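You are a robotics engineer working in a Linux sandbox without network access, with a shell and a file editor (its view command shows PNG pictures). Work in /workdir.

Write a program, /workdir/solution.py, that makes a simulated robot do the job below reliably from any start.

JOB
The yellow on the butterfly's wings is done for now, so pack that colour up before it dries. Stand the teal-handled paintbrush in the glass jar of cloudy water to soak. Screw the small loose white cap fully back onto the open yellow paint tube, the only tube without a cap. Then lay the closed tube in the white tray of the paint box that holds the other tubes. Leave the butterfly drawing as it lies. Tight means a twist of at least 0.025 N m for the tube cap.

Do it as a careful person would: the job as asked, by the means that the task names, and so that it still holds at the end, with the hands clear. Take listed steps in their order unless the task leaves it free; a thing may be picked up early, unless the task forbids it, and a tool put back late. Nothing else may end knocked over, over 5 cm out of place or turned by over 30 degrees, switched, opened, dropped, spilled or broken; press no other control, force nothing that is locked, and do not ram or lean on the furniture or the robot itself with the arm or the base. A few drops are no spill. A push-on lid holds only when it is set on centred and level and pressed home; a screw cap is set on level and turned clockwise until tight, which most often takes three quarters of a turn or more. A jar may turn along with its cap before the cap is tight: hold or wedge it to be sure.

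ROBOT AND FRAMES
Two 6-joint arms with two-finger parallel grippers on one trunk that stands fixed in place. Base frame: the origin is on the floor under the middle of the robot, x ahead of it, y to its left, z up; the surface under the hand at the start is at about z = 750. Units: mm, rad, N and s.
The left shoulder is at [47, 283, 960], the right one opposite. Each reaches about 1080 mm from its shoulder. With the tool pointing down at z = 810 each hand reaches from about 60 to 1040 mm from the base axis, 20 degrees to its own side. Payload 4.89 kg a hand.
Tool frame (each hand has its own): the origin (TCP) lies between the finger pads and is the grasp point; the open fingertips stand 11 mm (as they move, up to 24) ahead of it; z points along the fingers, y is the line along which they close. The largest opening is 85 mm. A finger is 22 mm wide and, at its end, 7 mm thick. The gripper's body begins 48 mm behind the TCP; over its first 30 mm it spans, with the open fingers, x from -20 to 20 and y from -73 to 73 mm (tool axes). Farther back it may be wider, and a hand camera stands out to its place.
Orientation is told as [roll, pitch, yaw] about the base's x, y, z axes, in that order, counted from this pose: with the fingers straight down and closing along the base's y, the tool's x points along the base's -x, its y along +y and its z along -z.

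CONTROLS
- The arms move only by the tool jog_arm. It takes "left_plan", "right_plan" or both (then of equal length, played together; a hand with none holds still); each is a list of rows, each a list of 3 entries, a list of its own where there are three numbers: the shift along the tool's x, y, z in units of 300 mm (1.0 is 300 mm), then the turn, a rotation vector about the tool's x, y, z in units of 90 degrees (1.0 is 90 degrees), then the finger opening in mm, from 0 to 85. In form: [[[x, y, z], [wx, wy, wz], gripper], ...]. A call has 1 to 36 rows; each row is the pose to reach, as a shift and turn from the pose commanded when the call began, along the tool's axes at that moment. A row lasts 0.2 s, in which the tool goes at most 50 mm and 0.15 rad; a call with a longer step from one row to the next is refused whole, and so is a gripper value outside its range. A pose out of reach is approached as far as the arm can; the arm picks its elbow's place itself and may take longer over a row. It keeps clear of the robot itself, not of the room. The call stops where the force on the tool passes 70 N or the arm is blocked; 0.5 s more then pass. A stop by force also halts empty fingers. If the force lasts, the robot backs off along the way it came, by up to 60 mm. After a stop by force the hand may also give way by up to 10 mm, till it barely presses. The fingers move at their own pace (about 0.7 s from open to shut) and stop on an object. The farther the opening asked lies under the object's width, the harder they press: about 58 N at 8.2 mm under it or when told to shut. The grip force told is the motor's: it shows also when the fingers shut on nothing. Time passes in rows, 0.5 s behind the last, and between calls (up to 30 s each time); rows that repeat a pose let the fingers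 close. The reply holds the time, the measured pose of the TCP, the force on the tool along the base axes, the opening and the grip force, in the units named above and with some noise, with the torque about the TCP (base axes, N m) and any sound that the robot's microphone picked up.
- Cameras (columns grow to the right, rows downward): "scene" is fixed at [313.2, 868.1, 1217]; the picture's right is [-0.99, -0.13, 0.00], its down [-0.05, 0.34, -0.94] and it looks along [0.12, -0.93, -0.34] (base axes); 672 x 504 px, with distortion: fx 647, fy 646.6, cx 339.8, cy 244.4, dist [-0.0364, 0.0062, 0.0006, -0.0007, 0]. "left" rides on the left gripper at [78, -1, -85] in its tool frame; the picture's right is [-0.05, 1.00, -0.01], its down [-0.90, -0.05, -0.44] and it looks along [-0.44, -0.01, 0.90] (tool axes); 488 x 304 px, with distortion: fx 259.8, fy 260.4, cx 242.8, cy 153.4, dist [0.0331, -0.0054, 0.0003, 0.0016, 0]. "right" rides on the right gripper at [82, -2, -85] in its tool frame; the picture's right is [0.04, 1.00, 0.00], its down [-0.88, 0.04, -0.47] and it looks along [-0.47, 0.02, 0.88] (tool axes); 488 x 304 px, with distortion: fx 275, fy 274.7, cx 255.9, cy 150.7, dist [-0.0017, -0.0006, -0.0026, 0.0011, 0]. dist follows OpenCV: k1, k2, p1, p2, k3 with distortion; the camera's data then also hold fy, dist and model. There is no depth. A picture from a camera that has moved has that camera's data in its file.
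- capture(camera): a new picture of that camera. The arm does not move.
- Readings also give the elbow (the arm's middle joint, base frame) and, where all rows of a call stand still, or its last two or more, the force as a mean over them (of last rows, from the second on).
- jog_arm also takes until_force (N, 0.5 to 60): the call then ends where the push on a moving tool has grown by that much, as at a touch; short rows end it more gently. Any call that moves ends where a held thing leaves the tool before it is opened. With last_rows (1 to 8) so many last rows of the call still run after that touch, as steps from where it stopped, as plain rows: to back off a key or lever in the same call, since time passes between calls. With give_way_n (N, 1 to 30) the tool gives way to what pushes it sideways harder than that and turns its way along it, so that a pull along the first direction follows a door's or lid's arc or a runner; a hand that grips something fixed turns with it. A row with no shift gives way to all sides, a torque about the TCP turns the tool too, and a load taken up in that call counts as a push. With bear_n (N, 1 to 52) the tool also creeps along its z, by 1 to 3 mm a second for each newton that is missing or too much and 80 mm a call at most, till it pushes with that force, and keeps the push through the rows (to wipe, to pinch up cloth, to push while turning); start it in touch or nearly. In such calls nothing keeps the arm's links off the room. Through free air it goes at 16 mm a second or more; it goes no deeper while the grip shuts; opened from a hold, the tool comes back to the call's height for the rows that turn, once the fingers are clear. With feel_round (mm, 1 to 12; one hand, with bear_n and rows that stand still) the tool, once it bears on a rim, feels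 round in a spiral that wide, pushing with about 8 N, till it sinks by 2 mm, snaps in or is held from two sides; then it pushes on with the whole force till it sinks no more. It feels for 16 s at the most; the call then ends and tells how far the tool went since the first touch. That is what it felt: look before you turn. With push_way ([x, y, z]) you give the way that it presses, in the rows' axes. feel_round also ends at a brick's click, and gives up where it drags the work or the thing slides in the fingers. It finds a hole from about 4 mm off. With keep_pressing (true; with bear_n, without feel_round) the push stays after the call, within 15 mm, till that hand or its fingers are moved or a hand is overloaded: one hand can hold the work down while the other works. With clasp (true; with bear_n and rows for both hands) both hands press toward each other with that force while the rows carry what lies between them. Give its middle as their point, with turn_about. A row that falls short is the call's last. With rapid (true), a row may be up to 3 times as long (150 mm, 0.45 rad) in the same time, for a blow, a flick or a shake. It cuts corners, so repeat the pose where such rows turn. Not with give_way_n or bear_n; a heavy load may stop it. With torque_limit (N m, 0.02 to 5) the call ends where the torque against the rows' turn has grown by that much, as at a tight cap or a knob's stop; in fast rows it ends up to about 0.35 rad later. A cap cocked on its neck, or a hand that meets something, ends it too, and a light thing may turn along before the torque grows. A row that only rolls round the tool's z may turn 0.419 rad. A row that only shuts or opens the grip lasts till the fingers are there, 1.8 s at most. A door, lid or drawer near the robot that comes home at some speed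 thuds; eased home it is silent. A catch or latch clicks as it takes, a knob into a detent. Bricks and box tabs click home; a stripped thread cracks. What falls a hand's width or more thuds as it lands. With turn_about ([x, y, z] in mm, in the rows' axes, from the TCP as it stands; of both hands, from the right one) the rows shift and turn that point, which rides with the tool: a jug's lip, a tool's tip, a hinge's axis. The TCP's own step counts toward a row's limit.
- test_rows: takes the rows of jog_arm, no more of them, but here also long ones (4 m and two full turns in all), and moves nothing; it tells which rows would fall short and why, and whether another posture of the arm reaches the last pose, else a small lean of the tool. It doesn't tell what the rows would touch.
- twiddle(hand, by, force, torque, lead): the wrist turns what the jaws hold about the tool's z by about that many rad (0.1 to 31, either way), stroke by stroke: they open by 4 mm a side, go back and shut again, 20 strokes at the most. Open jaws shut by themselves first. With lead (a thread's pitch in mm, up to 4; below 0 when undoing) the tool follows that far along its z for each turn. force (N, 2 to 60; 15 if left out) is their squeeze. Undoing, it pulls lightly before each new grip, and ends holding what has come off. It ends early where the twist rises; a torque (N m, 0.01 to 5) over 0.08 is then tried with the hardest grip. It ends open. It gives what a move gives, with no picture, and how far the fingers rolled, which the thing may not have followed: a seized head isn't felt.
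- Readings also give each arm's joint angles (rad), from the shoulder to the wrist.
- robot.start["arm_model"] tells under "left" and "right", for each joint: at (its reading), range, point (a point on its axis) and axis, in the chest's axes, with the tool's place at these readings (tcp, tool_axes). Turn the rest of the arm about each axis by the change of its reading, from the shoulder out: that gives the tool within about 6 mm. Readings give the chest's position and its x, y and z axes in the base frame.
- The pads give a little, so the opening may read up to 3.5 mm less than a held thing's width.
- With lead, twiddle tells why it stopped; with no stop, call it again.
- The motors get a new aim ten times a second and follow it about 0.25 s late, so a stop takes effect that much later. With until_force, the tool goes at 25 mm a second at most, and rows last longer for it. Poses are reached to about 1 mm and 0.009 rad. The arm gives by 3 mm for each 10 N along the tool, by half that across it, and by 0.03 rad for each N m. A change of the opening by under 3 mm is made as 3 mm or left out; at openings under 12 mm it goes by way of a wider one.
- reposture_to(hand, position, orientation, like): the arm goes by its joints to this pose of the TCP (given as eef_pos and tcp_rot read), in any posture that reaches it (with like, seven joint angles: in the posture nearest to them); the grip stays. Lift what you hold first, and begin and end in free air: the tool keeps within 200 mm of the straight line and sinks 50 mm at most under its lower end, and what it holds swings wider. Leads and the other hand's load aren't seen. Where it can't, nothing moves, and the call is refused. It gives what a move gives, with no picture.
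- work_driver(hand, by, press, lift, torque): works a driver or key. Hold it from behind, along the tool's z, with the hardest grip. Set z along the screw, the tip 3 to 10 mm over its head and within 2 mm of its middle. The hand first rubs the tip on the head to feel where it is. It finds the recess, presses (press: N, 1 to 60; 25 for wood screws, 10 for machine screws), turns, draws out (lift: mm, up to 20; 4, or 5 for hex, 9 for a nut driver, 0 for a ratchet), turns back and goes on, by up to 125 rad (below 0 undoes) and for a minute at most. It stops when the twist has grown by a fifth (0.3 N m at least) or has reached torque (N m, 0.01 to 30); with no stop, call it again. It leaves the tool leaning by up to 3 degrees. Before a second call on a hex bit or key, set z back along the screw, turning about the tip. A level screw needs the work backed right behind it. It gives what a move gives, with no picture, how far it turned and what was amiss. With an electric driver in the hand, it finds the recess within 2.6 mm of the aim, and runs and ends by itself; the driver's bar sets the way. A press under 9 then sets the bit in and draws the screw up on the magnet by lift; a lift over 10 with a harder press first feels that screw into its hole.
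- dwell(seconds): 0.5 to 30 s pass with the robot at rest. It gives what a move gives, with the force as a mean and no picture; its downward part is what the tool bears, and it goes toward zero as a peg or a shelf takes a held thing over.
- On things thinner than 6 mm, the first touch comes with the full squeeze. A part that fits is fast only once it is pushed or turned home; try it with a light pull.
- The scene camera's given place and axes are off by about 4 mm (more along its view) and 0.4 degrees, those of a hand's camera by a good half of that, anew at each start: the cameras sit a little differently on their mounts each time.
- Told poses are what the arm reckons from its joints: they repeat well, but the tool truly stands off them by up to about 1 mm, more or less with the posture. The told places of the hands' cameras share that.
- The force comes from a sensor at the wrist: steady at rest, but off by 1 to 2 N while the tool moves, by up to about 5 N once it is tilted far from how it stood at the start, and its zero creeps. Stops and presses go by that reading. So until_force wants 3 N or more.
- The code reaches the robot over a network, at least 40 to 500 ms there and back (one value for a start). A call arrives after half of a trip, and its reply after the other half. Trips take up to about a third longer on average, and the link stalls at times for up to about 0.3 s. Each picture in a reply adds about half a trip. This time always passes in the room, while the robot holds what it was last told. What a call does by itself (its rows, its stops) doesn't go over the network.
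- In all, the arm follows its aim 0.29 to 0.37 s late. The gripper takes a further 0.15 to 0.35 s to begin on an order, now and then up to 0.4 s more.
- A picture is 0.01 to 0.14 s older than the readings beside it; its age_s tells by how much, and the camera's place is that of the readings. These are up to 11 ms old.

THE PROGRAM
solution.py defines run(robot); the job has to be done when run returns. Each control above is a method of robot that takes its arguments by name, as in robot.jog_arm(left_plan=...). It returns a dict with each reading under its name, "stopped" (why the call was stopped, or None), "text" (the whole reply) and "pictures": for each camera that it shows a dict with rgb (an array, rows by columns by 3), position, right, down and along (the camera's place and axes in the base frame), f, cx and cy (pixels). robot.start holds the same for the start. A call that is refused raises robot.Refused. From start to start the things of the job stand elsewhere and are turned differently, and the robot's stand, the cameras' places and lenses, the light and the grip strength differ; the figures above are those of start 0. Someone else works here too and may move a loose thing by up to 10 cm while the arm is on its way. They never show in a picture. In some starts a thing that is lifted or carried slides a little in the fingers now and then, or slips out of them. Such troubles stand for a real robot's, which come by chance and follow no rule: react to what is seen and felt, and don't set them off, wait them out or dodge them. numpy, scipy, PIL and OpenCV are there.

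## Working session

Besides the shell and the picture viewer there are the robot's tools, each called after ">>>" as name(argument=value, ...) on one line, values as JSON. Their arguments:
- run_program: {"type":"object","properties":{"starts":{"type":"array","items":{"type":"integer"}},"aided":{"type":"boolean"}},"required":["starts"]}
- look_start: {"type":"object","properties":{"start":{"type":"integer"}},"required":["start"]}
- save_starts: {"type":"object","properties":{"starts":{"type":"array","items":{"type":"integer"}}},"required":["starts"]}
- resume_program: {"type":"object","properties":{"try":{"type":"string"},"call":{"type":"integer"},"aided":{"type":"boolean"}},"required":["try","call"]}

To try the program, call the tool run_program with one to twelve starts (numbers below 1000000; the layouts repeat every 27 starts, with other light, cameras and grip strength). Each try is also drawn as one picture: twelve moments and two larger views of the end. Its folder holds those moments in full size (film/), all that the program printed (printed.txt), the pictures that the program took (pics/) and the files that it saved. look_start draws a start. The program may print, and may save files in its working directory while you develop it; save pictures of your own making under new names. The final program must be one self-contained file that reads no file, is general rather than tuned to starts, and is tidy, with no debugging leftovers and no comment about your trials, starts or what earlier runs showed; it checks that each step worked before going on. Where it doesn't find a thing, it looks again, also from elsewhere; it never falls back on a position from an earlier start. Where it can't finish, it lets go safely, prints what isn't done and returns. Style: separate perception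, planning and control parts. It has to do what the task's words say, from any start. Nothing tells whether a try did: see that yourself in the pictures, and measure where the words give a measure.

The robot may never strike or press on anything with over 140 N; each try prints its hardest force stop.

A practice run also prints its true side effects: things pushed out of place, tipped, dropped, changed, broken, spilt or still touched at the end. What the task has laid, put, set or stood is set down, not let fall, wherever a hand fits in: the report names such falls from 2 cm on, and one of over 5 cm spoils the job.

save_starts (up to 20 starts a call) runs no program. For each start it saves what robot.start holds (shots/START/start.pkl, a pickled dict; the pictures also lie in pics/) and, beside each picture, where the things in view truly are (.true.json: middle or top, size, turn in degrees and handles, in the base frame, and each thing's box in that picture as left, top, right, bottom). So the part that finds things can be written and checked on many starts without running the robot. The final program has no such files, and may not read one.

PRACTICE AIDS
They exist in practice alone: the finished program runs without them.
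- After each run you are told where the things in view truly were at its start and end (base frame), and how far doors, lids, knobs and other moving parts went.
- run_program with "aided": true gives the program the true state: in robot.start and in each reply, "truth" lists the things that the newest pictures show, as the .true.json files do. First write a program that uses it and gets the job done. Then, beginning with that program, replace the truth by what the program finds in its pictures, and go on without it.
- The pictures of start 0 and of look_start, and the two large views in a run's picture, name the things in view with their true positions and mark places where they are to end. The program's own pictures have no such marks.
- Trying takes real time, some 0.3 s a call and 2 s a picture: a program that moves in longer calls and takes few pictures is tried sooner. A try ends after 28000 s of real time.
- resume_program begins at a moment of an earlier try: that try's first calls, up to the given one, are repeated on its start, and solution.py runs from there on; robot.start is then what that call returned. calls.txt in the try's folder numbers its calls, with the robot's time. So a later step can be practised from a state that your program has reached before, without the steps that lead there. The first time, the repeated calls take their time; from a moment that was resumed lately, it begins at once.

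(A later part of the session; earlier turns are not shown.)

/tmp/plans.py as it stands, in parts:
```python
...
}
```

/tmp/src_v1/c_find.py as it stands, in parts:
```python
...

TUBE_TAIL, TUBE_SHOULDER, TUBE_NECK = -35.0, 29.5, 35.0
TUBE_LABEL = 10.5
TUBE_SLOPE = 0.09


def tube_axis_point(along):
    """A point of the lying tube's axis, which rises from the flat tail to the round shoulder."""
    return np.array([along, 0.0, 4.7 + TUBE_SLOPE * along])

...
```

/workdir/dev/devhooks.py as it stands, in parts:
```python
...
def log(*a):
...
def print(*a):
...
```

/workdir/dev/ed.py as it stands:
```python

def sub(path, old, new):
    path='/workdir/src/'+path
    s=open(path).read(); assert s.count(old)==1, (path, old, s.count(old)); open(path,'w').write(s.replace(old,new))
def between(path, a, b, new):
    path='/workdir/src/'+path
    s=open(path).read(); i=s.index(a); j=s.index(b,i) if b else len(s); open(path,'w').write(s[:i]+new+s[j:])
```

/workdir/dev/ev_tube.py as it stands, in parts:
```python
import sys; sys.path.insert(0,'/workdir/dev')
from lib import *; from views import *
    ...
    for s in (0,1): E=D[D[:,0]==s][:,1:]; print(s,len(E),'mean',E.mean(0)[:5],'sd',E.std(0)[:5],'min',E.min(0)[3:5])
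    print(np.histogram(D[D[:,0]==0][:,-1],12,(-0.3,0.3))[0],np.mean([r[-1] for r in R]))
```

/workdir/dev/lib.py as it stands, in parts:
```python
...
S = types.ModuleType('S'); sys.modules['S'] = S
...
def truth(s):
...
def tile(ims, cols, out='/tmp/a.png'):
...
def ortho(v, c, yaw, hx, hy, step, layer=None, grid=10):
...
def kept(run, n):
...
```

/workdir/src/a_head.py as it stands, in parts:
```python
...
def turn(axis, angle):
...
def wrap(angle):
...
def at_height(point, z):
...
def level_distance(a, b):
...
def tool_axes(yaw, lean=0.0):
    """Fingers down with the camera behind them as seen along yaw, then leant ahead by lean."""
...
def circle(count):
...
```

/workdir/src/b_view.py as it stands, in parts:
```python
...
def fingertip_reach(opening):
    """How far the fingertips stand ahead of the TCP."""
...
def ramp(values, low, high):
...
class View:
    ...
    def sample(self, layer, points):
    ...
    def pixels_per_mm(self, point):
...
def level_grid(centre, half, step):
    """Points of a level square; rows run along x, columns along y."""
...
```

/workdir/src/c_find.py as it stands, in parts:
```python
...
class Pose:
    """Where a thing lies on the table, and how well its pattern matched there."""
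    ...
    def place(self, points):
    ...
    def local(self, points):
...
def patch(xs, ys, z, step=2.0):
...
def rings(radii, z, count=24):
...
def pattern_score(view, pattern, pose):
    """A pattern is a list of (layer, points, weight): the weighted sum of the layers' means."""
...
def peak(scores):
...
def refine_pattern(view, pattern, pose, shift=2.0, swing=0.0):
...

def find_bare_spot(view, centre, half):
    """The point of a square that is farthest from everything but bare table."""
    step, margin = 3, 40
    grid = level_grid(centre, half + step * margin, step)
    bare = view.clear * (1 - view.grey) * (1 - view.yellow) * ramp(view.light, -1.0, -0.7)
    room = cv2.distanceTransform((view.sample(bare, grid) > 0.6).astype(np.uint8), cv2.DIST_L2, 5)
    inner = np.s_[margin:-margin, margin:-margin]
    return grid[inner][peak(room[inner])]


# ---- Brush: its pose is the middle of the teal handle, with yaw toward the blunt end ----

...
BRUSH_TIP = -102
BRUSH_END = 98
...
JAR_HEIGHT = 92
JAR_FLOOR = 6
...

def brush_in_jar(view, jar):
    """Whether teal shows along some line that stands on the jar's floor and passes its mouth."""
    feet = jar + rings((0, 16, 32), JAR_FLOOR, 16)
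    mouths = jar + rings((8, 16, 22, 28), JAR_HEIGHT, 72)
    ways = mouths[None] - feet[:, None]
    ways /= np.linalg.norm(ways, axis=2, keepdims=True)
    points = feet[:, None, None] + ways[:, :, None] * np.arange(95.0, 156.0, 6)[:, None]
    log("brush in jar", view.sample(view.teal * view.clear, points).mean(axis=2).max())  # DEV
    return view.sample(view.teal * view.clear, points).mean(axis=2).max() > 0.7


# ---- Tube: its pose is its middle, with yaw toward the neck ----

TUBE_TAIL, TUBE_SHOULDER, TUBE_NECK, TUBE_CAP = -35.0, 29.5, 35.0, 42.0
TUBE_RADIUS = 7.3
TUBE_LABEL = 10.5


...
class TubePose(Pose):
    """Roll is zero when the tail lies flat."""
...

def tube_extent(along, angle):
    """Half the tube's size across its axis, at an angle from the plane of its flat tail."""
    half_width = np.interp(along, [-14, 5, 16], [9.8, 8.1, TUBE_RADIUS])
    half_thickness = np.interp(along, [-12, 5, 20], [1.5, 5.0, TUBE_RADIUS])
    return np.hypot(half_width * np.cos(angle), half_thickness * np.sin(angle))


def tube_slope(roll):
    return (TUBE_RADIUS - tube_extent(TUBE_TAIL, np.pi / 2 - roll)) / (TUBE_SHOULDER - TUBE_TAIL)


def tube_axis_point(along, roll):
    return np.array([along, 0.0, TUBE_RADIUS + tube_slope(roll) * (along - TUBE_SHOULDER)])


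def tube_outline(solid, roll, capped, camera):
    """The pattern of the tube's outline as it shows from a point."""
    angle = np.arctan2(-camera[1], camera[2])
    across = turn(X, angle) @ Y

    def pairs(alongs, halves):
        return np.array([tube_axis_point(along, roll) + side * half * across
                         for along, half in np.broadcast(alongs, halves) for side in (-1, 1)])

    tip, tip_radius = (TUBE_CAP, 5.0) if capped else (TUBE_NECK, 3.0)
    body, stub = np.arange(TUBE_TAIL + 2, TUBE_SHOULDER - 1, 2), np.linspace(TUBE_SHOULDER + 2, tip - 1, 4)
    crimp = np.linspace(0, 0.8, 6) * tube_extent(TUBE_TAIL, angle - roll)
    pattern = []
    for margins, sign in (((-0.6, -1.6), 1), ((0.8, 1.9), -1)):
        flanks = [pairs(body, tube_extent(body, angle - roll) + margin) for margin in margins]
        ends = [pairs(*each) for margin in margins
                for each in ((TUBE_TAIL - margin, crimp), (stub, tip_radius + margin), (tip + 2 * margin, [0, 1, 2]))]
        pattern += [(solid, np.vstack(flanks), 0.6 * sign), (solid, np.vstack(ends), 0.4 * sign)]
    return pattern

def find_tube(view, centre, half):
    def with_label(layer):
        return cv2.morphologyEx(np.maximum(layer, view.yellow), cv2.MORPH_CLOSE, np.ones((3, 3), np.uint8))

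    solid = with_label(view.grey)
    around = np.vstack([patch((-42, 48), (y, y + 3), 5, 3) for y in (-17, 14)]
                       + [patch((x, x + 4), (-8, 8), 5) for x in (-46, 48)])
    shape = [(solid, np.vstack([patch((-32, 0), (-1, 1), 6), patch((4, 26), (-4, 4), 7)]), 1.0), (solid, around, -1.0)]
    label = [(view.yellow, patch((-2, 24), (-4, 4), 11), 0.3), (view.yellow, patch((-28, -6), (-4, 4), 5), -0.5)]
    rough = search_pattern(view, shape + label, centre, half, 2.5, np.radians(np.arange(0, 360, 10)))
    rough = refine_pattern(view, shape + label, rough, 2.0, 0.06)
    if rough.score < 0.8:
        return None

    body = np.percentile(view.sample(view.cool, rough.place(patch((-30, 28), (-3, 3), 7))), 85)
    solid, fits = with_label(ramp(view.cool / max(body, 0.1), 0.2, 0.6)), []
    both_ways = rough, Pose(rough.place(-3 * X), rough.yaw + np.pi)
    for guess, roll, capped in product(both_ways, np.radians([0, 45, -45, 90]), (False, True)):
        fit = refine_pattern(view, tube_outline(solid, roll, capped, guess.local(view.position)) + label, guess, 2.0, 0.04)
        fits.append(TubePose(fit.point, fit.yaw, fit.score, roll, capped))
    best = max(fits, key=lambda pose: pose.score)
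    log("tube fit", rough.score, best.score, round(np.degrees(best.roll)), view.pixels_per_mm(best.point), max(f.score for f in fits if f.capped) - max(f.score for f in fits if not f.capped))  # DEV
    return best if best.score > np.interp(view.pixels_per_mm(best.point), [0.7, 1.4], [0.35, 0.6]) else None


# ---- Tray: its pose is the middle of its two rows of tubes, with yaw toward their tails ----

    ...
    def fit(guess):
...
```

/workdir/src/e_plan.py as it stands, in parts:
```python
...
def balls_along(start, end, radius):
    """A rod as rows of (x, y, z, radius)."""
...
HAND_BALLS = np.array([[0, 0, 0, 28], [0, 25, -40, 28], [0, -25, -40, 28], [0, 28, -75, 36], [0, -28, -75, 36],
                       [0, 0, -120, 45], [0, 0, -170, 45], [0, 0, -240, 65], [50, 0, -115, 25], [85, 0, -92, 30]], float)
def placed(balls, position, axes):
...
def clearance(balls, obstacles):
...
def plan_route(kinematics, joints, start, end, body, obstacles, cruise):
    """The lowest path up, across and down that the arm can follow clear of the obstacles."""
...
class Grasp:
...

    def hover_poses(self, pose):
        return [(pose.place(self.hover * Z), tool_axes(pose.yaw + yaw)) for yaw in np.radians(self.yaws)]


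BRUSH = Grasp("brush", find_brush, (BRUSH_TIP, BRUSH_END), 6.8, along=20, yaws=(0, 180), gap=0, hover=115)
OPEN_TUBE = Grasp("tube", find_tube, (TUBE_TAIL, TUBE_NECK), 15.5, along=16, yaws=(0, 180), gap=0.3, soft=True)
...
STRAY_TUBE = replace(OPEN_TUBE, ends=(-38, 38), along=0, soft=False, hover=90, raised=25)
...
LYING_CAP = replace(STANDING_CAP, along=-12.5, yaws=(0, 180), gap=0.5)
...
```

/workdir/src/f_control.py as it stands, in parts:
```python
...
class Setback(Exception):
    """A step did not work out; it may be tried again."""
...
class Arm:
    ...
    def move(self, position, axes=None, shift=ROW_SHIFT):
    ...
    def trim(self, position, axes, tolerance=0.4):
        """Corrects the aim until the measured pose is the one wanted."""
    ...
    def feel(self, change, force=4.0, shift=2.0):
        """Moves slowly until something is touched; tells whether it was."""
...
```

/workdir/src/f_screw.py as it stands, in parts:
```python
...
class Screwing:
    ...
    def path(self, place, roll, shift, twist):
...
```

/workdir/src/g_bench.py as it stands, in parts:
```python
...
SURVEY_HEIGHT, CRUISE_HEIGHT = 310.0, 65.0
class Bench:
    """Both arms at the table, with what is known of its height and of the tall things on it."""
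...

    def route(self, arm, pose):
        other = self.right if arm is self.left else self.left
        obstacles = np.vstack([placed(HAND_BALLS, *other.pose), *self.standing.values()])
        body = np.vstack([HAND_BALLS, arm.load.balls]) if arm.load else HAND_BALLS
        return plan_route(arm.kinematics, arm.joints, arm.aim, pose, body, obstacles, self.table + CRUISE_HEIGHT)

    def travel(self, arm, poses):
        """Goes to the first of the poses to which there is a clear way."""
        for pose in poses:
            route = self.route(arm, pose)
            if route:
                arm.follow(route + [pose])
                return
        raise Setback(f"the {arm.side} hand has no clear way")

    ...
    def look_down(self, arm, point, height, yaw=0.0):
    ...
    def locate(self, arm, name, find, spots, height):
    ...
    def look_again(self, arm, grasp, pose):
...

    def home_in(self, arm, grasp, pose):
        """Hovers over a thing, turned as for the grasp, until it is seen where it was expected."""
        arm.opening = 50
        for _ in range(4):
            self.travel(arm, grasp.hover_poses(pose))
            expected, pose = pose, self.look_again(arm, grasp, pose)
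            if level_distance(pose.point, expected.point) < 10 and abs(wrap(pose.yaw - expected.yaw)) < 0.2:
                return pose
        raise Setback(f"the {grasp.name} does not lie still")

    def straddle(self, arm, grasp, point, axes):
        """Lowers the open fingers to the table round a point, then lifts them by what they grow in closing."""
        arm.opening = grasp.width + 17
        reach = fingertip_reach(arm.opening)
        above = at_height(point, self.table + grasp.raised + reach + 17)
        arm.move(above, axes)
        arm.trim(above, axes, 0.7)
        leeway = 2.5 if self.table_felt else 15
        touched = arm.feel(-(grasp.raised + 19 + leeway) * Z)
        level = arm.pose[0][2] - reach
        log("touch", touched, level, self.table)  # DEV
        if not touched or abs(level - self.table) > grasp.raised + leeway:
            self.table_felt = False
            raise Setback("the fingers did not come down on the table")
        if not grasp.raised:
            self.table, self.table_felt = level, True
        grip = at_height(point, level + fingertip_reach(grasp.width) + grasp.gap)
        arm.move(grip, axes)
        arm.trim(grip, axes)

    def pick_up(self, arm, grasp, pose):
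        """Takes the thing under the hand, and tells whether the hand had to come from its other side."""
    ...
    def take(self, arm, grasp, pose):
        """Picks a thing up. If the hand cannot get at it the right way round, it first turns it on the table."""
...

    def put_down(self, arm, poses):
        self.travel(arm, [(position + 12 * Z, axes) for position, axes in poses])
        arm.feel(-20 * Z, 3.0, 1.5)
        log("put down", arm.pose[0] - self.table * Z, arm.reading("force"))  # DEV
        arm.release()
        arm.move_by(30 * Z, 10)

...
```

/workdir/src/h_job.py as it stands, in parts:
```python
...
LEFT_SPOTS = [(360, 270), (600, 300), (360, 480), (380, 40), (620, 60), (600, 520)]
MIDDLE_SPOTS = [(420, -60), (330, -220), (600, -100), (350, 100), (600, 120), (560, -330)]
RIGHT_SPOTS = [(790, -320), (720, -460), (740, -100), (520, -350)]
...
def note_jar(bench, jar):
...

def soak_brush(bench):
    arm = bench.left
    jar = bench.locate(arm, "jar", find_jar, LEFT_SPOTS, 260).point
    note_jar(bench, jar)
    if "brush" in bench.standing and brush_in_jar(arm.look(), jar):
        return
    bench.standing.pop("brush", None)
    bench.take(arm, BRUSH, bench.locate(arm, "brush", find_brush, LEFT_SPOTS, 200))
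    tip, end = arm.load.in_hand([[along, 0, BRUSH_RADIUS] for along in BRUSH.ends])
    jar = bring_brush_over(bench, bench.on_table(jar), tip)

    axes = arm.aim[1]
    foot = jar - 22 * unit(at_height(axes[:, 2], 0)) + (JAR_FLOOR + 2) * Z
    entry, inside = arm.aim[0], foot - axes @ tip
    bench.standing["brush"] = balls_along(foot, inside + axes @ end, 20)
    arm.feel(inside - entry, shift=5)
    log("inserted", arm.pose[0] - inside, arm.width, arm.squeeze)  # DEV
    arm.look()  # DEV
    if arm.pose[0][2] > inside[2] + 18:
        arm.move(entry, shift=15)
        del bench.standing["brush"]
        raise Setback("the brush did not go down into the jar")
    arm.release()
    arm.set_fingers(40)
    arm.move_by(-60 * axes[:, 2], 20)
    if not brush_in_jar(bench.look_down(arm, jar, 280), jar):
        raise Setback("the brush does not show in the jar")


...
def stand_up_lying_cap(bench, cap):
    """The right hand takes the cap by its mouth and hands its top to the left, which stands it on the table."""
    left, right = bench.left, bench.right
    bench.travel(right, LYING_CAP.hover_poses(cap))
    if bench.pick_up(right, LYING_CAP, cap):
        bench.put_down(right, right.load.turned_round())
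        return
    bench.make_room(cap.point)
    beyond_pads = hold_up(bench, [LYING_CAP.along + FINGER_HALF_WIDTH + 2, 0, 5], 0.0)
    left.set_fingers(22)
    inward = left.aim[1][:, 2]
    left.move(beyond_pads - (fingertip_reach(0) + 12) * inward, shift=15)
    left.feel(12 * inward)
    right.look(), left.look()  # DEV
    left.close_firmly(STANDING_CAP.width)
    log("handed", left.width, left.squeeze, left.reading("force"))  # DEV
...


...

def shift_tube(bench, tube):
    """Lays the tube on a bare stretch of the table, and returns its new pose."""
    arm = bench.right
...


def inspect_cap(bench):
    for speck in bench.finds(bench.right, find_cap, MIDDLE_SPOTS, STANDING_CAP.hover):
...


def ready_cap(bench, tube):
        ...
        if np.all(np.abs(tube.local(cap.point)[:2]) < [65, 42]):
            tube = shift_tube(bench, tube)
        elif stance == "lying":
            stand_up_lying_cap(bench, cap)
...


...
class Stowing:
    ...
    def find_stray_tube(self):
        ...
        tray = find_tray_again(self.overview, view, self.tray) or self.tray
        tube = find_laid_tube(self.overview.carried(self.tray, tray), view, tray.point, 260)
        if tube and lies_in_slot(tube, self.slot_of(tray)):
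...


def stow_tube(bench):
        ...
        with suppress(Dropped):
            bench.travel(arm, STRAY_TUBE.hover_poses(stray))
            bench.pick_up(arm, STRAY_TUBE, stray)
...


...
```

View /tmp/a.png

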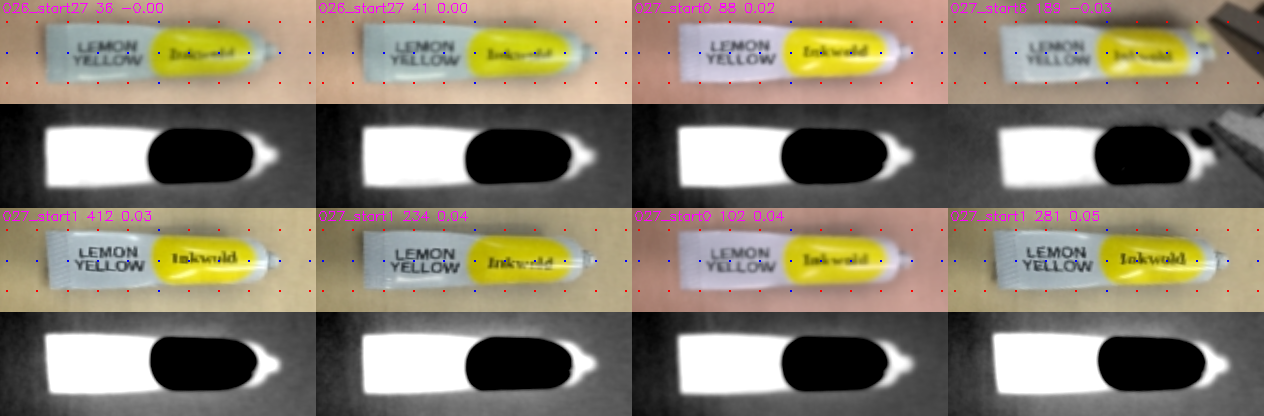

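```bash
cd /workdir && cat > /tmp/e.py <<'E'
import sys; sys.path.insert(0,'/workdir/dev')
from ed import *
between('c_find.py','def tube_extent(','def find_tube(','''def tube_slope(roll):
    """The rise of the lying tube's axis from tail to shoulder."""
    _, half_width, half_thickness = TUBE_BODY[0]
    return (TUBE_RADIUS - np.hypot(half_width * np.sin(roll), half_thickness * np.cos(roll))) / (TUBE_SHOULDER - TUBE_TAIL)


def tube_axis_point(along, roll):
    return np.array([along, 0.0, TUBE_RADIUS + tube_slope(roll) * (along - TUBE_SHOULDER)])


def tube_outline(layer, roll, capped, camera):
    """The pattern of the tube's outline as it shows from a point: a band inside it, less a band outside."""
    grid = level_grid(TUBE_RADIUS * Z, 60, 0.4)
    shadows = []
    for along, *halves in TUBE_BODY + (TUBE_CAP if capped else TUBE_STUB):
        ring = tube_axis_point(along, roll) + (circle(16)[:, :2] * halves) @ [Y, Z] @ turn(X, roll).T
        flat = ring + (camera - ring) * (TUBE_RADIUS - ring[:, 2:]) / (camera[2] - ring[:, 2:])
        shadows.append(np.round((flat - grid[0, 0])[:, 1::-1] / 0.4).astype(np.int32))
    mask = np.zeros(grid.shape[:2], np.uint8)
    for pair in zip(shadows, shadows[1:]):
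        cv2.fillConvexPoly(mask, cv2.convexHull(np.vstack(pair)), 1)
    bands = [np.abs(0.4 * cv2.distanceTransform(side, cv2.DIST_L2, 5) - 1.3) < 0.75 for side in (mask, 1 - mask)]
    return [(layer, grid[band][::3], sign) for band, sign in zip(bands, (1.0, -1.0))]


''')
sub('c_find.py','''TUBE_TAIL, TUBE_SHOULDER, TUBE_NECK, TUBE_CAP = -35.0, 29.5, 35.0, 42.0
TUBE_RADIUS = 7.3
TUBE_LABEL = 10.5
''','''TUBE_TAIL, TUBE_SHOULDER, TUBE_NECK = -35.0, 29.5, 35.0
TUBE_RADIUS = 7.3
TUBE_LABEL = 10.5
# Cross-sections as (place along the axis, half width, half thickness).
TUBE_BODY = [(TUBE_TAIL, 9.8, 1.5), (-14, 9.6, 1.5), (5, 8.0, 5.0), (18, 7.2, 7.0), (27, 7.2, 7.2)]
TUBE_STUB = [(TUBE_SHOULDER, 3.2, 3.2), (TUBE_NECK - 0.5, 2.8, 2.8)]
TUBE_CAP = [(TUBE_SHOULDER, 5.5, 5.5), (41, 4.6, 4.6)]
''')
between('c_find.py','    body = np.percentile(view.sample(view.cool, rough','# ---- Tray:','''    tint = np.percentile(view.sample(view.cool, rough.place(patch((-30, 28), (-3, 3), 7))), 85)
    bare, fits = ramp(view.cool / max(tint, 0.1), 0.25, 0.65), []
    solid = with_label(bare)
    both_ways = rough, Pose(rough.place(-3 * X), rough.yaw + np.pi)
    for guess, roll, capped in product(both_ways, np.radians([0, 45, -45, 90]), (False, True)):
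        outline = tube_outline(solid, roll, capped, guess.local(view.position))
        fits.append((refine_pattern(view, outline + label, guess, 2.0, 0.04), roll))
    best, roll = max(fits, key=lambda fit: fit[0].score)
    beyond_neck = pattern_score(view, [(bare, patch((TUBE_NECK + 3, TUBE_NECK + 6), (-3, 3), TUBE_RADIUS, 1), 1.0)], best)
    log("tube fit", rough.score, best.score, round(np.degrees(roll)), view.pixels_per_mm(best.point), beyond_neck)  # DEV
    if best.score < np.interp(view.pixels_per_mm(best.point), [0.7, 1.4], [0.4, 0.6]):
        return None
    return TubePose(best.point, best.yaw, best.score, roll, beyond_neck > 0.65)


''')
E
python3 /tmp/e.py; sed -i 's/12,(-0.3,0.3))\[0\]/10,(0,1))[0]/' dev/ev_tube.py;  OMP_NUM_THREADS=1 python3 dev/ev_tube.py '02[567]*' | grep -v "new None None" | cut -c1-130
```

```text
025_start11 543 surve old None new (array([447.,  -9.]), 449) [1.0, 0.74, 0.0, 0.74, 0.98]
025_start11 545 surve old None new (array([445., -11.]), 446) [1.0, 0.7, -45.0, 0.68, 1.0]
025_start11 547 surve old None new (array([ 774., -238.]), 101) [0.81, 0.48, 90.0, 0.61, 0.0]
027_start0 157 close old None new (array([ 434., -133.]), 443) [0.99, 0.86, -45.0, 1.62, 0.0]
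027_start0 159 surve old None new (array([ 434., -132.]), 444) [1.0, 0.57, -45.0, 0.63, 0.0]
027_start0 161 surve old None new (array([ 611., -332.]), 215) [0.85, 0.41, 90.0, 0.71, 0.56]
027_start0 163 surve old None new (array([ 435., -133.]), 448) [0.99, 0.47, 0.0, 0.65, 0.0]
027_start0 176 close old None new (array([ 434., -134.]), 443) [0.99, 0.87, -45.0, 1.62, 0.0]
027_start0 195 close old None new (array([ 434., -133.]), 443) [0.99, 0.85, -45.0, 1.62, 0.0]
027_start1 218 again diff [ 1.4 -0.5 -0.4] [1.27, 1.07, 45.0, 1.61, 0.0]
027_start1 544 close diff [ 1.4  0.4 -2.3] [1.21, 0.97, 0.0, 1.59, 1.0]
027_start1 621 surve old None new (array([ 710., -183.]), 176) [0.84, 0.41, 0.0, 0.52, 0.45]
027_start4 447 surve old None new (array([389., 172.]), 96) [0.9, 0.47, 90.0, 0.69, 0.56]
027_start4 451 surve old None new (array([ 657., -260.]), 38) [0.9, 0.45, 90.0, 0.66, 0.56]
027_start4 489 surve diff [191.5  66.   36.1] [0.87, 0.45, 0.0, 0.61, 0.24]
027_start6 93 close diff [-0.1  1.2 -2.4] [1.27, 1.11, -45.0, 1.47, 0.0]
027_start6 98 again diff [-0.1  1.1 -2.2] [1.27, 1.11, -45.0, 1.46, 0.0]
027_start6 189 close diff [-0.3  1.2 -2.7] [1.27, 1.07, -45.0, 1.47, 0.0]
027_start6 194 again diff [-0.2  1.2 -2.8] [1.27, 1.08, -45.0, 1.47, 0.0]
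027_start6 495 surve old None new (array([ 408., -226.]), 229) [0.91, 0.54, -45.0, 0.62, 0.25]
027_start6 497 surve old None new (array([ 619., -287.]), 335) [0.93, 0.45, 0.0, 0.48, 0.99]
027_start6 499 surve old None new (array([ 578., -324.]), 246) [0.87, 0.45, 45.0, 0.63, 0.52]
0 127 mean [ 0.56 -0.01 -0.07  1.26  1.1 ] sd [0.42 0.16 0.43 0.06 0.1 ] min [0.89 0.69]
1 48 mean [ 0.63  0.27 -0.25  1.23  0.85] sd [0.46 0.61 0.83 0.1  0.12] min [1.   0.56]
[85  9  0  0  0  2  2  0  0 29] 0.5231359603845678
```

```bash
cd /workdir && python3 - <<'E'
import sys; sys.path.insert(0,'/workdir/dev')
from ed import *
sub('c_find.py','(27, 7.2, 7.2)]','(28, 7.2, 7.2)]')
sub('c_find.py','(TUBE_NECK - 0.5, 2.8, 2.8)','(TUBE_NECK, 2.8, 2.8)')
sub('c_find.py','(41, 4.6, 4.6)','(41.5, 4.6, 4.6)')
sub('c_find.py','beyond_neck > 0.65','beyond_neck > 0.45')
E
OMP_NUM_THREADS=1 python3 dev/ev_tube.py '02[1567]*' | grep -v -E "surve" | cut -c1-130; python3 - <<'E'
import pickle
for r in pickle.load(open('/tmp/evt.pkl','rb')):
    if r[2]!='surve' and r[4] and 0.25<r[5][0][-1]<0.8: print(r[:3],round(r[5][0][-1],2),end=';')
E
```

```text
021_start1 38 again diff [ 1.1 -0.5  0.9] [1.28, 1.03, 45.0, 1.61, 0.0]
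021_start1 91 again diff [ 1.  -1.9  5.1] [1.28, 0.99, 45.0, 1.6, 0.0]
021_start9 242 again diff [ 0.4 -1.3  2.4] [1.29, 1.15, 45.0, 1.39, 0.0]
021_start9 443 close diff [ 0.1 -1.3  2.1] [1.15, 1.06, 45.0, 1.39, 0.95]
027_start0 157 close old None new (array([ 434., -134.]), 443) [0.99, 0.87, -45.0, 1.62, 0.0]
027_start0 176 close old None new (array([ 434., -134.]), 443) [0.99, 0.88, -45.0, 1.62, 0.0]
027_start0 195 close old None new (array([ 434., -134.]), 443) [0.99, 0.87, -45.0, 1.62, 0.0]
027_start1 218 again diff [ 1.2 -0.5 -0.4] [1.27, 1.06, 45.0, 1.61, 0.0]
027_start1 544 close diff [ 1.2  0.4 -2.3] [1.21, 0.98, 0.0, 1.59, 1.0]
027_start4 500 again old [ 844. -184.] new None None
027_start6 93 close diff [-0.2  1.1 -2.4] [1.27, 1.09, -45.0, 1.47, 0.0]
027_start6 98 again diff [-0.3  1.1 -2.2] [1.27, 1.1, -45.0, 1.46, 0.0]
027_start6 189 close diff [-0.1  1.3 -2.3] [1.27, 1.05, -45.0, 1.47, 0.0]
027_start6 194 again diff [-0.3  1.3 -2.6] [1.27, 1.06, -45.0, 1.47, 0.0]
0 191 mean [ 0.35  0.02 -0.11  1.26  1.1 ] sd [0.46 0.17 0.46 0.06 0.09] min [0.89 0.68]
1 73 mean [ 0.42  0.18 -0.09  1.23  0.87] sd [0.43 0.53 0.76 0.09 0.11] min [1.   0.56]
[116  15   0   0   1   1   3   0   1  54] 0.5272076362895655
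('021_start11', 225, 'again') 0.67;('026_start31', 206, 'close') 0.61;('026_start31', 215, 'again') 0.64;('026_start34', 194, 'close') 0.49;('026_start34', 203, 'again') 0.58;
```

```bash
cd /workdir && cat > /tmp/t3.py <<'E'
import sys; sys.path.insert(0,'/workdir/dev')
from lib import *
R=pickle.load(open('/tmp/evt.pkl','rb')); ims=[]
for run,n,k,o,w,logs,dt in R:
    if (run,n) not in [('021_start1',38),('021_start1',91),('026_start34',194),('026_start31',206)]: continue
    v=kept(run,n); a=ortho(v,w[0]+[0,0,7],w[1],52,17,0.3); b=ortho(v,w[0]+[0,0,7],w[1],52,17,0.3,v.cool*400+50,0)
    a=np.ascontiguousarray(np.vstack([a,np.dstack([b]*3)]).clip(0,255).astype(np.uint8)); cv2.putText(a,f'{run} {n} {np.degrees(w[1]):.1f}',(2,12),0,0.45,(255,0,255),1); ims.append(a)
tile(ims,4)
E
python3 /tmp/t3.py; grep -E "tube <" runs/021_start1/log.txt | head -6
```

```text
survey tube <[460.8, 20.0, 741.9] 4.0d s=0.90>
close tube <[463.3, 20.1, 741.9] 3.0d s=0.99>
again tube <[463.8, 18.9, 741.9] 4.9d s=0.85>
again tube <[463.2, 20.4, 741.9] 3.1d s=0.99>
again tube <[463.7, 19.7, 741.9] 3.4d s=0.99>
survey tube <[461.4, 20.3, 741.9] 1.0d s=0.86>
```

View /tmp/a.png

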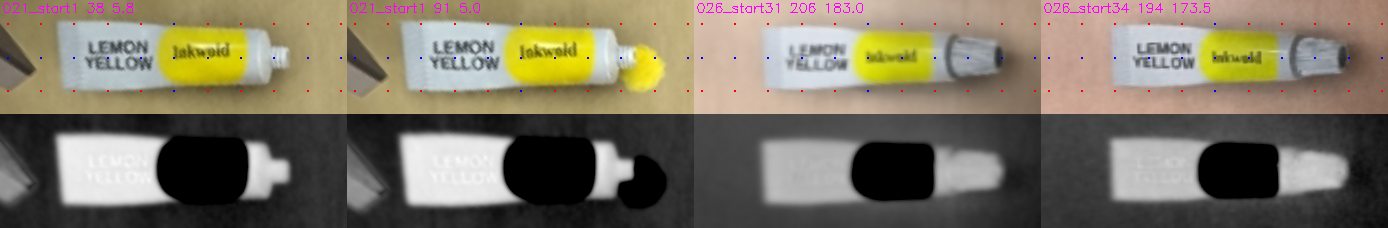

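```bash
cd /workdir && python3 - <<'E'
import sys; sys.path.insert(0,'/workdir/dev')
from ed import *
sub('c_find.py','(41.5, 4.6, 4.6)','(40.5, 4.6, 4.6)')
sub('c_find.py','(TUBE_NECK + 3, TUBE_NECK + 6)','(TUBE_NECK + 2, TUBE_NECK + 4)')
sub('c_find.py','beyond_neck > 0.45','beyond_neck > 0.5')
sub('c_find.py','key=lambda fit: fit[0].score)','key=lambda fit: fit[0].score - (0.06 if fit[1] else 0))')
E
OMP_NUM_THREADS=1 python3 dev/ev_tube.py '02[1567]*' | grep -v -E "surve" | cut -c1-130; python3 - <<'E'
import pickle
for r in pickle.load(open('/tmp/evt.pkl','rb')):
    if r[2]!='surve' and r[4] and 0.25<r[5][0][-1]<0.8: print(r[:3],round(r[5][0][-1],2),end=';')
E
```

```text
021_start1 38 again diff [-0.   0.8 -2.1] [1.28, 0.98, 0.0, 1.6, 0.0]
021_start1 91 again diff [ 1.  -1.9  5.1] [1.28, 0.99, 45.0, 1.6, 0.0]
021_start1 247 close diff [ 0.7  0.5 -2. ] [1.2, 0.9, 0.0, 1.6, 1.0]
021_start9 242 again diff [ 0.4 -1.3  2.4] [1.29, 1.15, 45.0, 1.39, 0.0]
021_start9 443 close diff [ 0.6 -1.2  2. ] [1.15, 1.06, 45.0, 1.4, 1.0]
027_start0 157 close old None new (array([ 434., -134.]), 443) [0.99, 0.87, -45.0, 1.62, 0.01]
027_start0 176 close old None new (array([ 434., -134.]), 443) [0.99, 0.88, -45.0, 1.62, 0.01]
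027_start0 195 close old None new (array([ 434., -134.]), 443) [0.99, 0.87, -45.0, 1.62, 0.01]
027_start1 218 again diff [ 0.6  0.8 -3.7] [1.27, 1.02, 0.0, 1.6, 0.0]
027_start1 544 close diff [ 1.5  0.3 -2.3] [1.21, 0.96, 0.0, 1.59, 1.0]
027_start4 500 again old [ 844. -184.] new None None
027_start6 93 close diff [-0.2  1.1 -2.4] [1.27, 1.09, -45.0, 1.47, 0.0]
027_start6 98 again diff [-0.3  1.1 -2.2] [1.27, 1.1, -45.0, 1.46, 0.0]
027_start6 425 close diff [ 2.5 -0.6  1. ] [1.24, 0.76, 0.0, 1.47, 1.0]
0 191 mean [ 0.45  0.02 -0.1   1.26  1.1 ] sd [0.42 0.16 0.44 0.06 0.09] min [0.89 0.68]
1 73 mean [ 0.6   0.19 -0.11  1.23  0.87] sd [0.39 0.51 0.72 0.09 0.11] min [1.   0.56]
[84 29  5  3 11  1  0  0  0 58] 0.5346605575822464
('021_start1', 35, 'close') 0.49;('021_start1', 40, 'again') 0.48;('021_start1', 42, 'again') 0.48;('021_start8', 35, 'close') 0.29;('021_start8', 40, 'again') 0.27;('021_start8', 54, 'again') 0.25;('026_start27', 36, 'close') 0.36;('026_start27', 41, 'again') 0.33;('026_start27', 55, 'again') 0.33;('027_start0', 83, 'close') 0.43;('027_start0', 88, 'again') 0.44;('027_start0', 102, 'again') 0.49;('027_start1', 215, 'close') 0.46;('027_start1', 220, 'again') 0.46;('027_start1', 234, 'again') 0.46;('027_start1', 281, 'close') 0.5;('027_start1', 286, 'again') 0.47;('027_start1', 412, 'again') 0.43;
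```

```bash
cd /workdir && cat > /tmp/t3.py <<'E'
import sys; sys.path.insert(0,'/workdir/dev')
from lib import *
R=pickle.load(open('/tmp/evt.pkl','rb')); O=[]
P=S.patch
C=[P((38,41),(-3,3),7.3,1),P((38,41),(-3,3),9,1),P((37,40),(-3,3),9,1),P((36,39),(-3,3),10,1),np.vstack([P((35,38),(y,y+1),8,1) for y in(-4,3)]),P((36,39),(-4,4),9,1)]
for run,n,k,o,w,logs,dt in R:
    if k=='surve' or not w: continue
    v=kept(run,n); p=S.Pose(*w); tint=np.percentile(v.sample(v.cool,p.place(P((-30,28),(-3,3),7))),85); b=S.ramp(v.cool/tint,.25,.65)
    O.append([logs[0][-1]>0.8]+[S.pattern_score(v,[(b,c,1)],p) for c in C])
O=np.array(O); print(O[O[:,0]==0].max(0),O[O[:,0]==1].min(0))
E
python3 /tmp/t3.py
```

```text
[0.   0.19 0.02 0.12 0.14 0.18 0.22] [1.   0.51 0.62 0.87 0.99 0.98 0.94]
```

```bash
cd /workdir && python3 - <<'E'
import sys; sys.path.insert(0,'/workdir/dev')
from lib import *
A={}
for s in range(17):
    t=truth(s)
    for k,v in t.items():
        if 'paint tube' in k: continue
        A.setdefault(k,[]).append(np.r_[v['centre'][:2],v.get('size',[0,0,0])])
for k,v in A.items():
    v=np.array(v); print(k,len(v),v.min(0)[:2].round(),v.max(0)[:2].round(),v.mean(0)[2:].round())
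E
```

```text
teal paintbrush 17 [487. 155.] [571. 318.] [  7.   7. 200.]
water jar 17 [293. 106.] [551. 449.] [74. 74. 92.]
moulded tube tray 17 [ 812. -433.] [ 910. -207.] [169. 172.  12.]
butterfly drawing 17 [ 749. -194.] [826.  18.] [0. 0. 0.]
paint-stained palette 17 [ 621. -422.] [ 713. -231.] [189. 189.  17.]
tube cap 13 [ 422. -196.] [506. -41.] [11. 11. 12.]
eraser 12 [543.  89.] [667. 275.] [42. 20. 11.]
colour test sheet 10 [648. 216.] [740. 408.] [0. 0. 0.]
sketching pencil 5 [682.  24.] [732. 221.] [  8.   7. 158.]
ruler 2 [624. 558.] [630. 617.] [294.  32.   3.]
mixing dish 1 [ 722. -497.] [ 722. -497.] [94. 92. 21.]
stone paperweight 2 [796. 417.] [873. 425.] [64. 54. 26.]
```

```bash
cd /workdir && cat > /tmp/e.py <<'E'
import sys; sys.path.insert(0,'/workdir/dev')
from ed import *
sub('c_find.py','patch((TUBE_NECK + 2, TUBE_NECK + 4), (-3, 3), TUBE_RADIUS, 1)','patch((TUBE_NECK + 1, TUBE_NECK + 4), (-3, 3), 10, 1)')
between('c_find.py','def find_bare_spot(','# ---- Brush:','''def bareness(view, points):
    """The share of the points at which the bare table shows."""
    bare = view.clear * (1 - view.grey) * (1 - view.yellow) * ramp(view.light, -1.0, -0.7)
    return float((view.sample(bare, points) > 0.6).mean())


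''')
between('c_find.py','def brush_in_jar(','# ---- Tube:','''def find_standing_brush(views, jar):
    """Both ends of a line that stands on the jar's floor, passes its mouth and shows teal in all views."""
    feet, mouths = np.broadcast_arrays(rings((0, 16, 32), JAR_FLOOR, 16)[:, None], rings((8, 16, 22, 28), JAR_HEIGHT, 72))
    ways = (mouths - feet) / np.linalg.norm(mouths - feet, axis=2, keepdims=True)
    points = jar + feet[:, :, None] + ways[:, :, None] * np.arange(95.0, 156.0, 6)[:, None]
    teal = np.min([view.sample(cv2.dilate(view.teal * view.clear, None, iterations=2), points).mean(axis=2)
                   for view in views], axis=0)
    best = peak(teal)
    log("brush in jar", teal[best], feet[best], mouths[best])  # DEV
    return jar + feet[best] + np.outer([0, BRUSH_END - BRUSH_TIP], ways[best]) if teal[best] > 0.7 else None


''')
between('e_plan.py','    def hover_poses(','BRUSH = Grasp','''    def tool_poses(self, pose, height):
        return [(pose.place([self.along, 0, height]), tool_axes(pose.yaw + yaw)) for yaw in np.radians(self.yaws)]


''')
between('g_bench.py','    def route(','    def travel(','''    def obstacles(self, arm):
        other = self.right if arm is self.left else self.left
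        return np.vstack([placed(HAND_BALLS, *other.pose), *self.standing.values()])

    def route(self, arm, pose):
        body = np.vstack([HAND_BALLS, arm.load.balls]) if arm.load else HAND_BALLS
        cruise = self.table + CRUISE_HEIGHT
        return plan_route(arm.kinematics, arm.joints, arm.aim, pose, body, self.obstacles(arm), cruise)

''')
between('g_bench.py','    def home_in(','    def straddle(','''    def approaches(self, arm, grasp, pose, margin=2.0):
        """The tool poses over a thing from which the hand has room to come down on it."""
        poses = zip(grasp.tool_poses(pose, grasp.hover), grasp.tool_poses(pose, fingertip_reach(0)))
        return [above for above, low in poses if clearance(placed(HAND_BALLS, *low), self.obstacles(arm)) > margin]

    def home_in(self, arm, grasp, pose):
        """Hovers over a thing, turned as for the grasp, until it is seen where it was expected."""
        arm.opening = 50
        for _ in range(4):
            self.travel(arm, self.approaches(arm, grasp, pose))
            expected, pose = pose, self.look_again(arm, grasp, pose)
            if level_distance(pose.point, expected.point) < 10 and abs(wrap(pose.yaw - expected.yaw)) < 0.2:
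                return pose
        raise Setback(f"the {grasp.name} does not lie still")

''')
sub('g_bench.py','''        arm.move(above, axes)
        arm.trim(above, axes, 0.7)
''','''        arm.move(at_height(point, arm.aim[0][2]), axes)
        if arm.feel(above - arm.aim[0], 8.0, 5.0):
            raise Setback(f"something is in the way of the {grasp.name}")
        arm.trim(above, axes, 0.7)
''')
sub('g_bench.py','''    def put_down(self, arm, poses):''','''    def shift(self, arm, grasps, pose, suits):
        """Lays a thing on the barest stretch of table nearby that suits, by the first grasp that has room."""
        grasp = next((grasp for grasp in grasps if self.approaches(arm, grasp, pose)), None)
        places = [replace(pose, point=pose.point + offset) for offset in rings((45, 90, 135), 0, 12)]
        places = [place for place in places if suits(place)]
        if grasp is None or not places:
            raise Setback(f"there is no room to move the {grasps[0].name}")
        view, footprint = self.look_down(arm, pose.point, SURVEY_HEIGHT), patch(np.add(grasp.ends, (-25, 25)), (-35, 35), 0, 4)
        place = max(places, key=lambda each: round(20 * bareness(view, each.place(footprint))))
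        self.travel(arm, self.approaches(arm, grasp, pose))
        self.pick_up(arm, grasp, pose)
        position, axes = arm.load.home
        self.put_down(arm, [(position + place.point - pose.point, axes)])
        log("shifted", grasp.name, grasp.along, pose, place)  # DEV
        return place

    def put_down(self, arm, poses):''')
sub('h_job.py','(560, -330)]','(520, -220)]')
between('h_job.py','def soak_brush(','    tip, end =','''def brush_stands_in(bench, jar):
    views = [bench.look_down(bench.left, jar + offset * Y, SURVEY_HEIGHT) for offset in (-60, 60)]
    ends = find_standing_brush(views, jar)
    if ends is None:
        bench.standing.pop("brush", None)
        return False
    bench.standing["brush"] = balls_along(*ends, 20)
    return True


def take_brush(bench):
    arm = bench.left
    brush = bench.locate(arm, "brush", find_brush, LEFT_SPOTS, 200)
    if not bench.approaches(arm, BRUSH, brush, 6.0):
        grasps = [replace(BRUSH, along=along) for along in (45, -20, 65, -45, 85, -65)]
        brush = bench.shift(arm, grasps, brush, lambda place: bench.approaches(arm, BRUSH, place, 25.0))
    bench.take(arm, BRUSH, brush)


def soak_brush(bench):
    arm, tried_before = bench.left, "jar" in bench.standing
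    jar = bench.locate(arm, "jar", find_jar, LEFT_SPOTS, 260).point
    note_jar(bench, jar)
    if tried_before and brush_stands_in(bench, jar):
        return
    take_brush(bench)
''')
sub('h_job.py','    if not brush_in_jar(bench.look_down(arm, jar, 280), jar):','    if not brush_stands_in(bench, jar):')
sub('h_job.py','LYING_CAP.hover_poses(cap)','bench.approaches(right, LYING_CAP, cap)')
sub('h_job.py','STRAY_TUBE.hover_poses(stray)','bench.approaches(arm, STRAY_TUBE, stray)')
between('h_job.py','def shift_tube(','def inspect_cap(','''def shift_tube(bench, tube, point):
    """Lays the tube elsewhere in the middle of the table, well away from a point."""
    def suits(place):
        return level_distance(place.point, point) > 100 and level_distance(place.point, MIDDLE_SPOTS[0]) < 150

    return bench.shift(bench.right, [OPEN_TUBE], bench.home_in(bench.right, OPEN_TUBE, tube), suits)


''')
sub('h_job.py','            shift_tube(bench, tube)\n','            shift_tube(bench, tube, tube.point)\n')
sub('h_job.py','tube = shift_tube(bench, tube)\n','tube = shift_tube(bench, tube, cap.point)\n')
sub('h_job.py','view, tray.point, 260)','view, tray.point, 170)')
E
python3 /tmp/e.py; grep -n "hover_poses\|brush_in_jar\|TUBE_SLOPE" src/*.py
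dev/build.sh "dev/inject.py /tmp/plans.py"
```

```text
1796 solution.py
```

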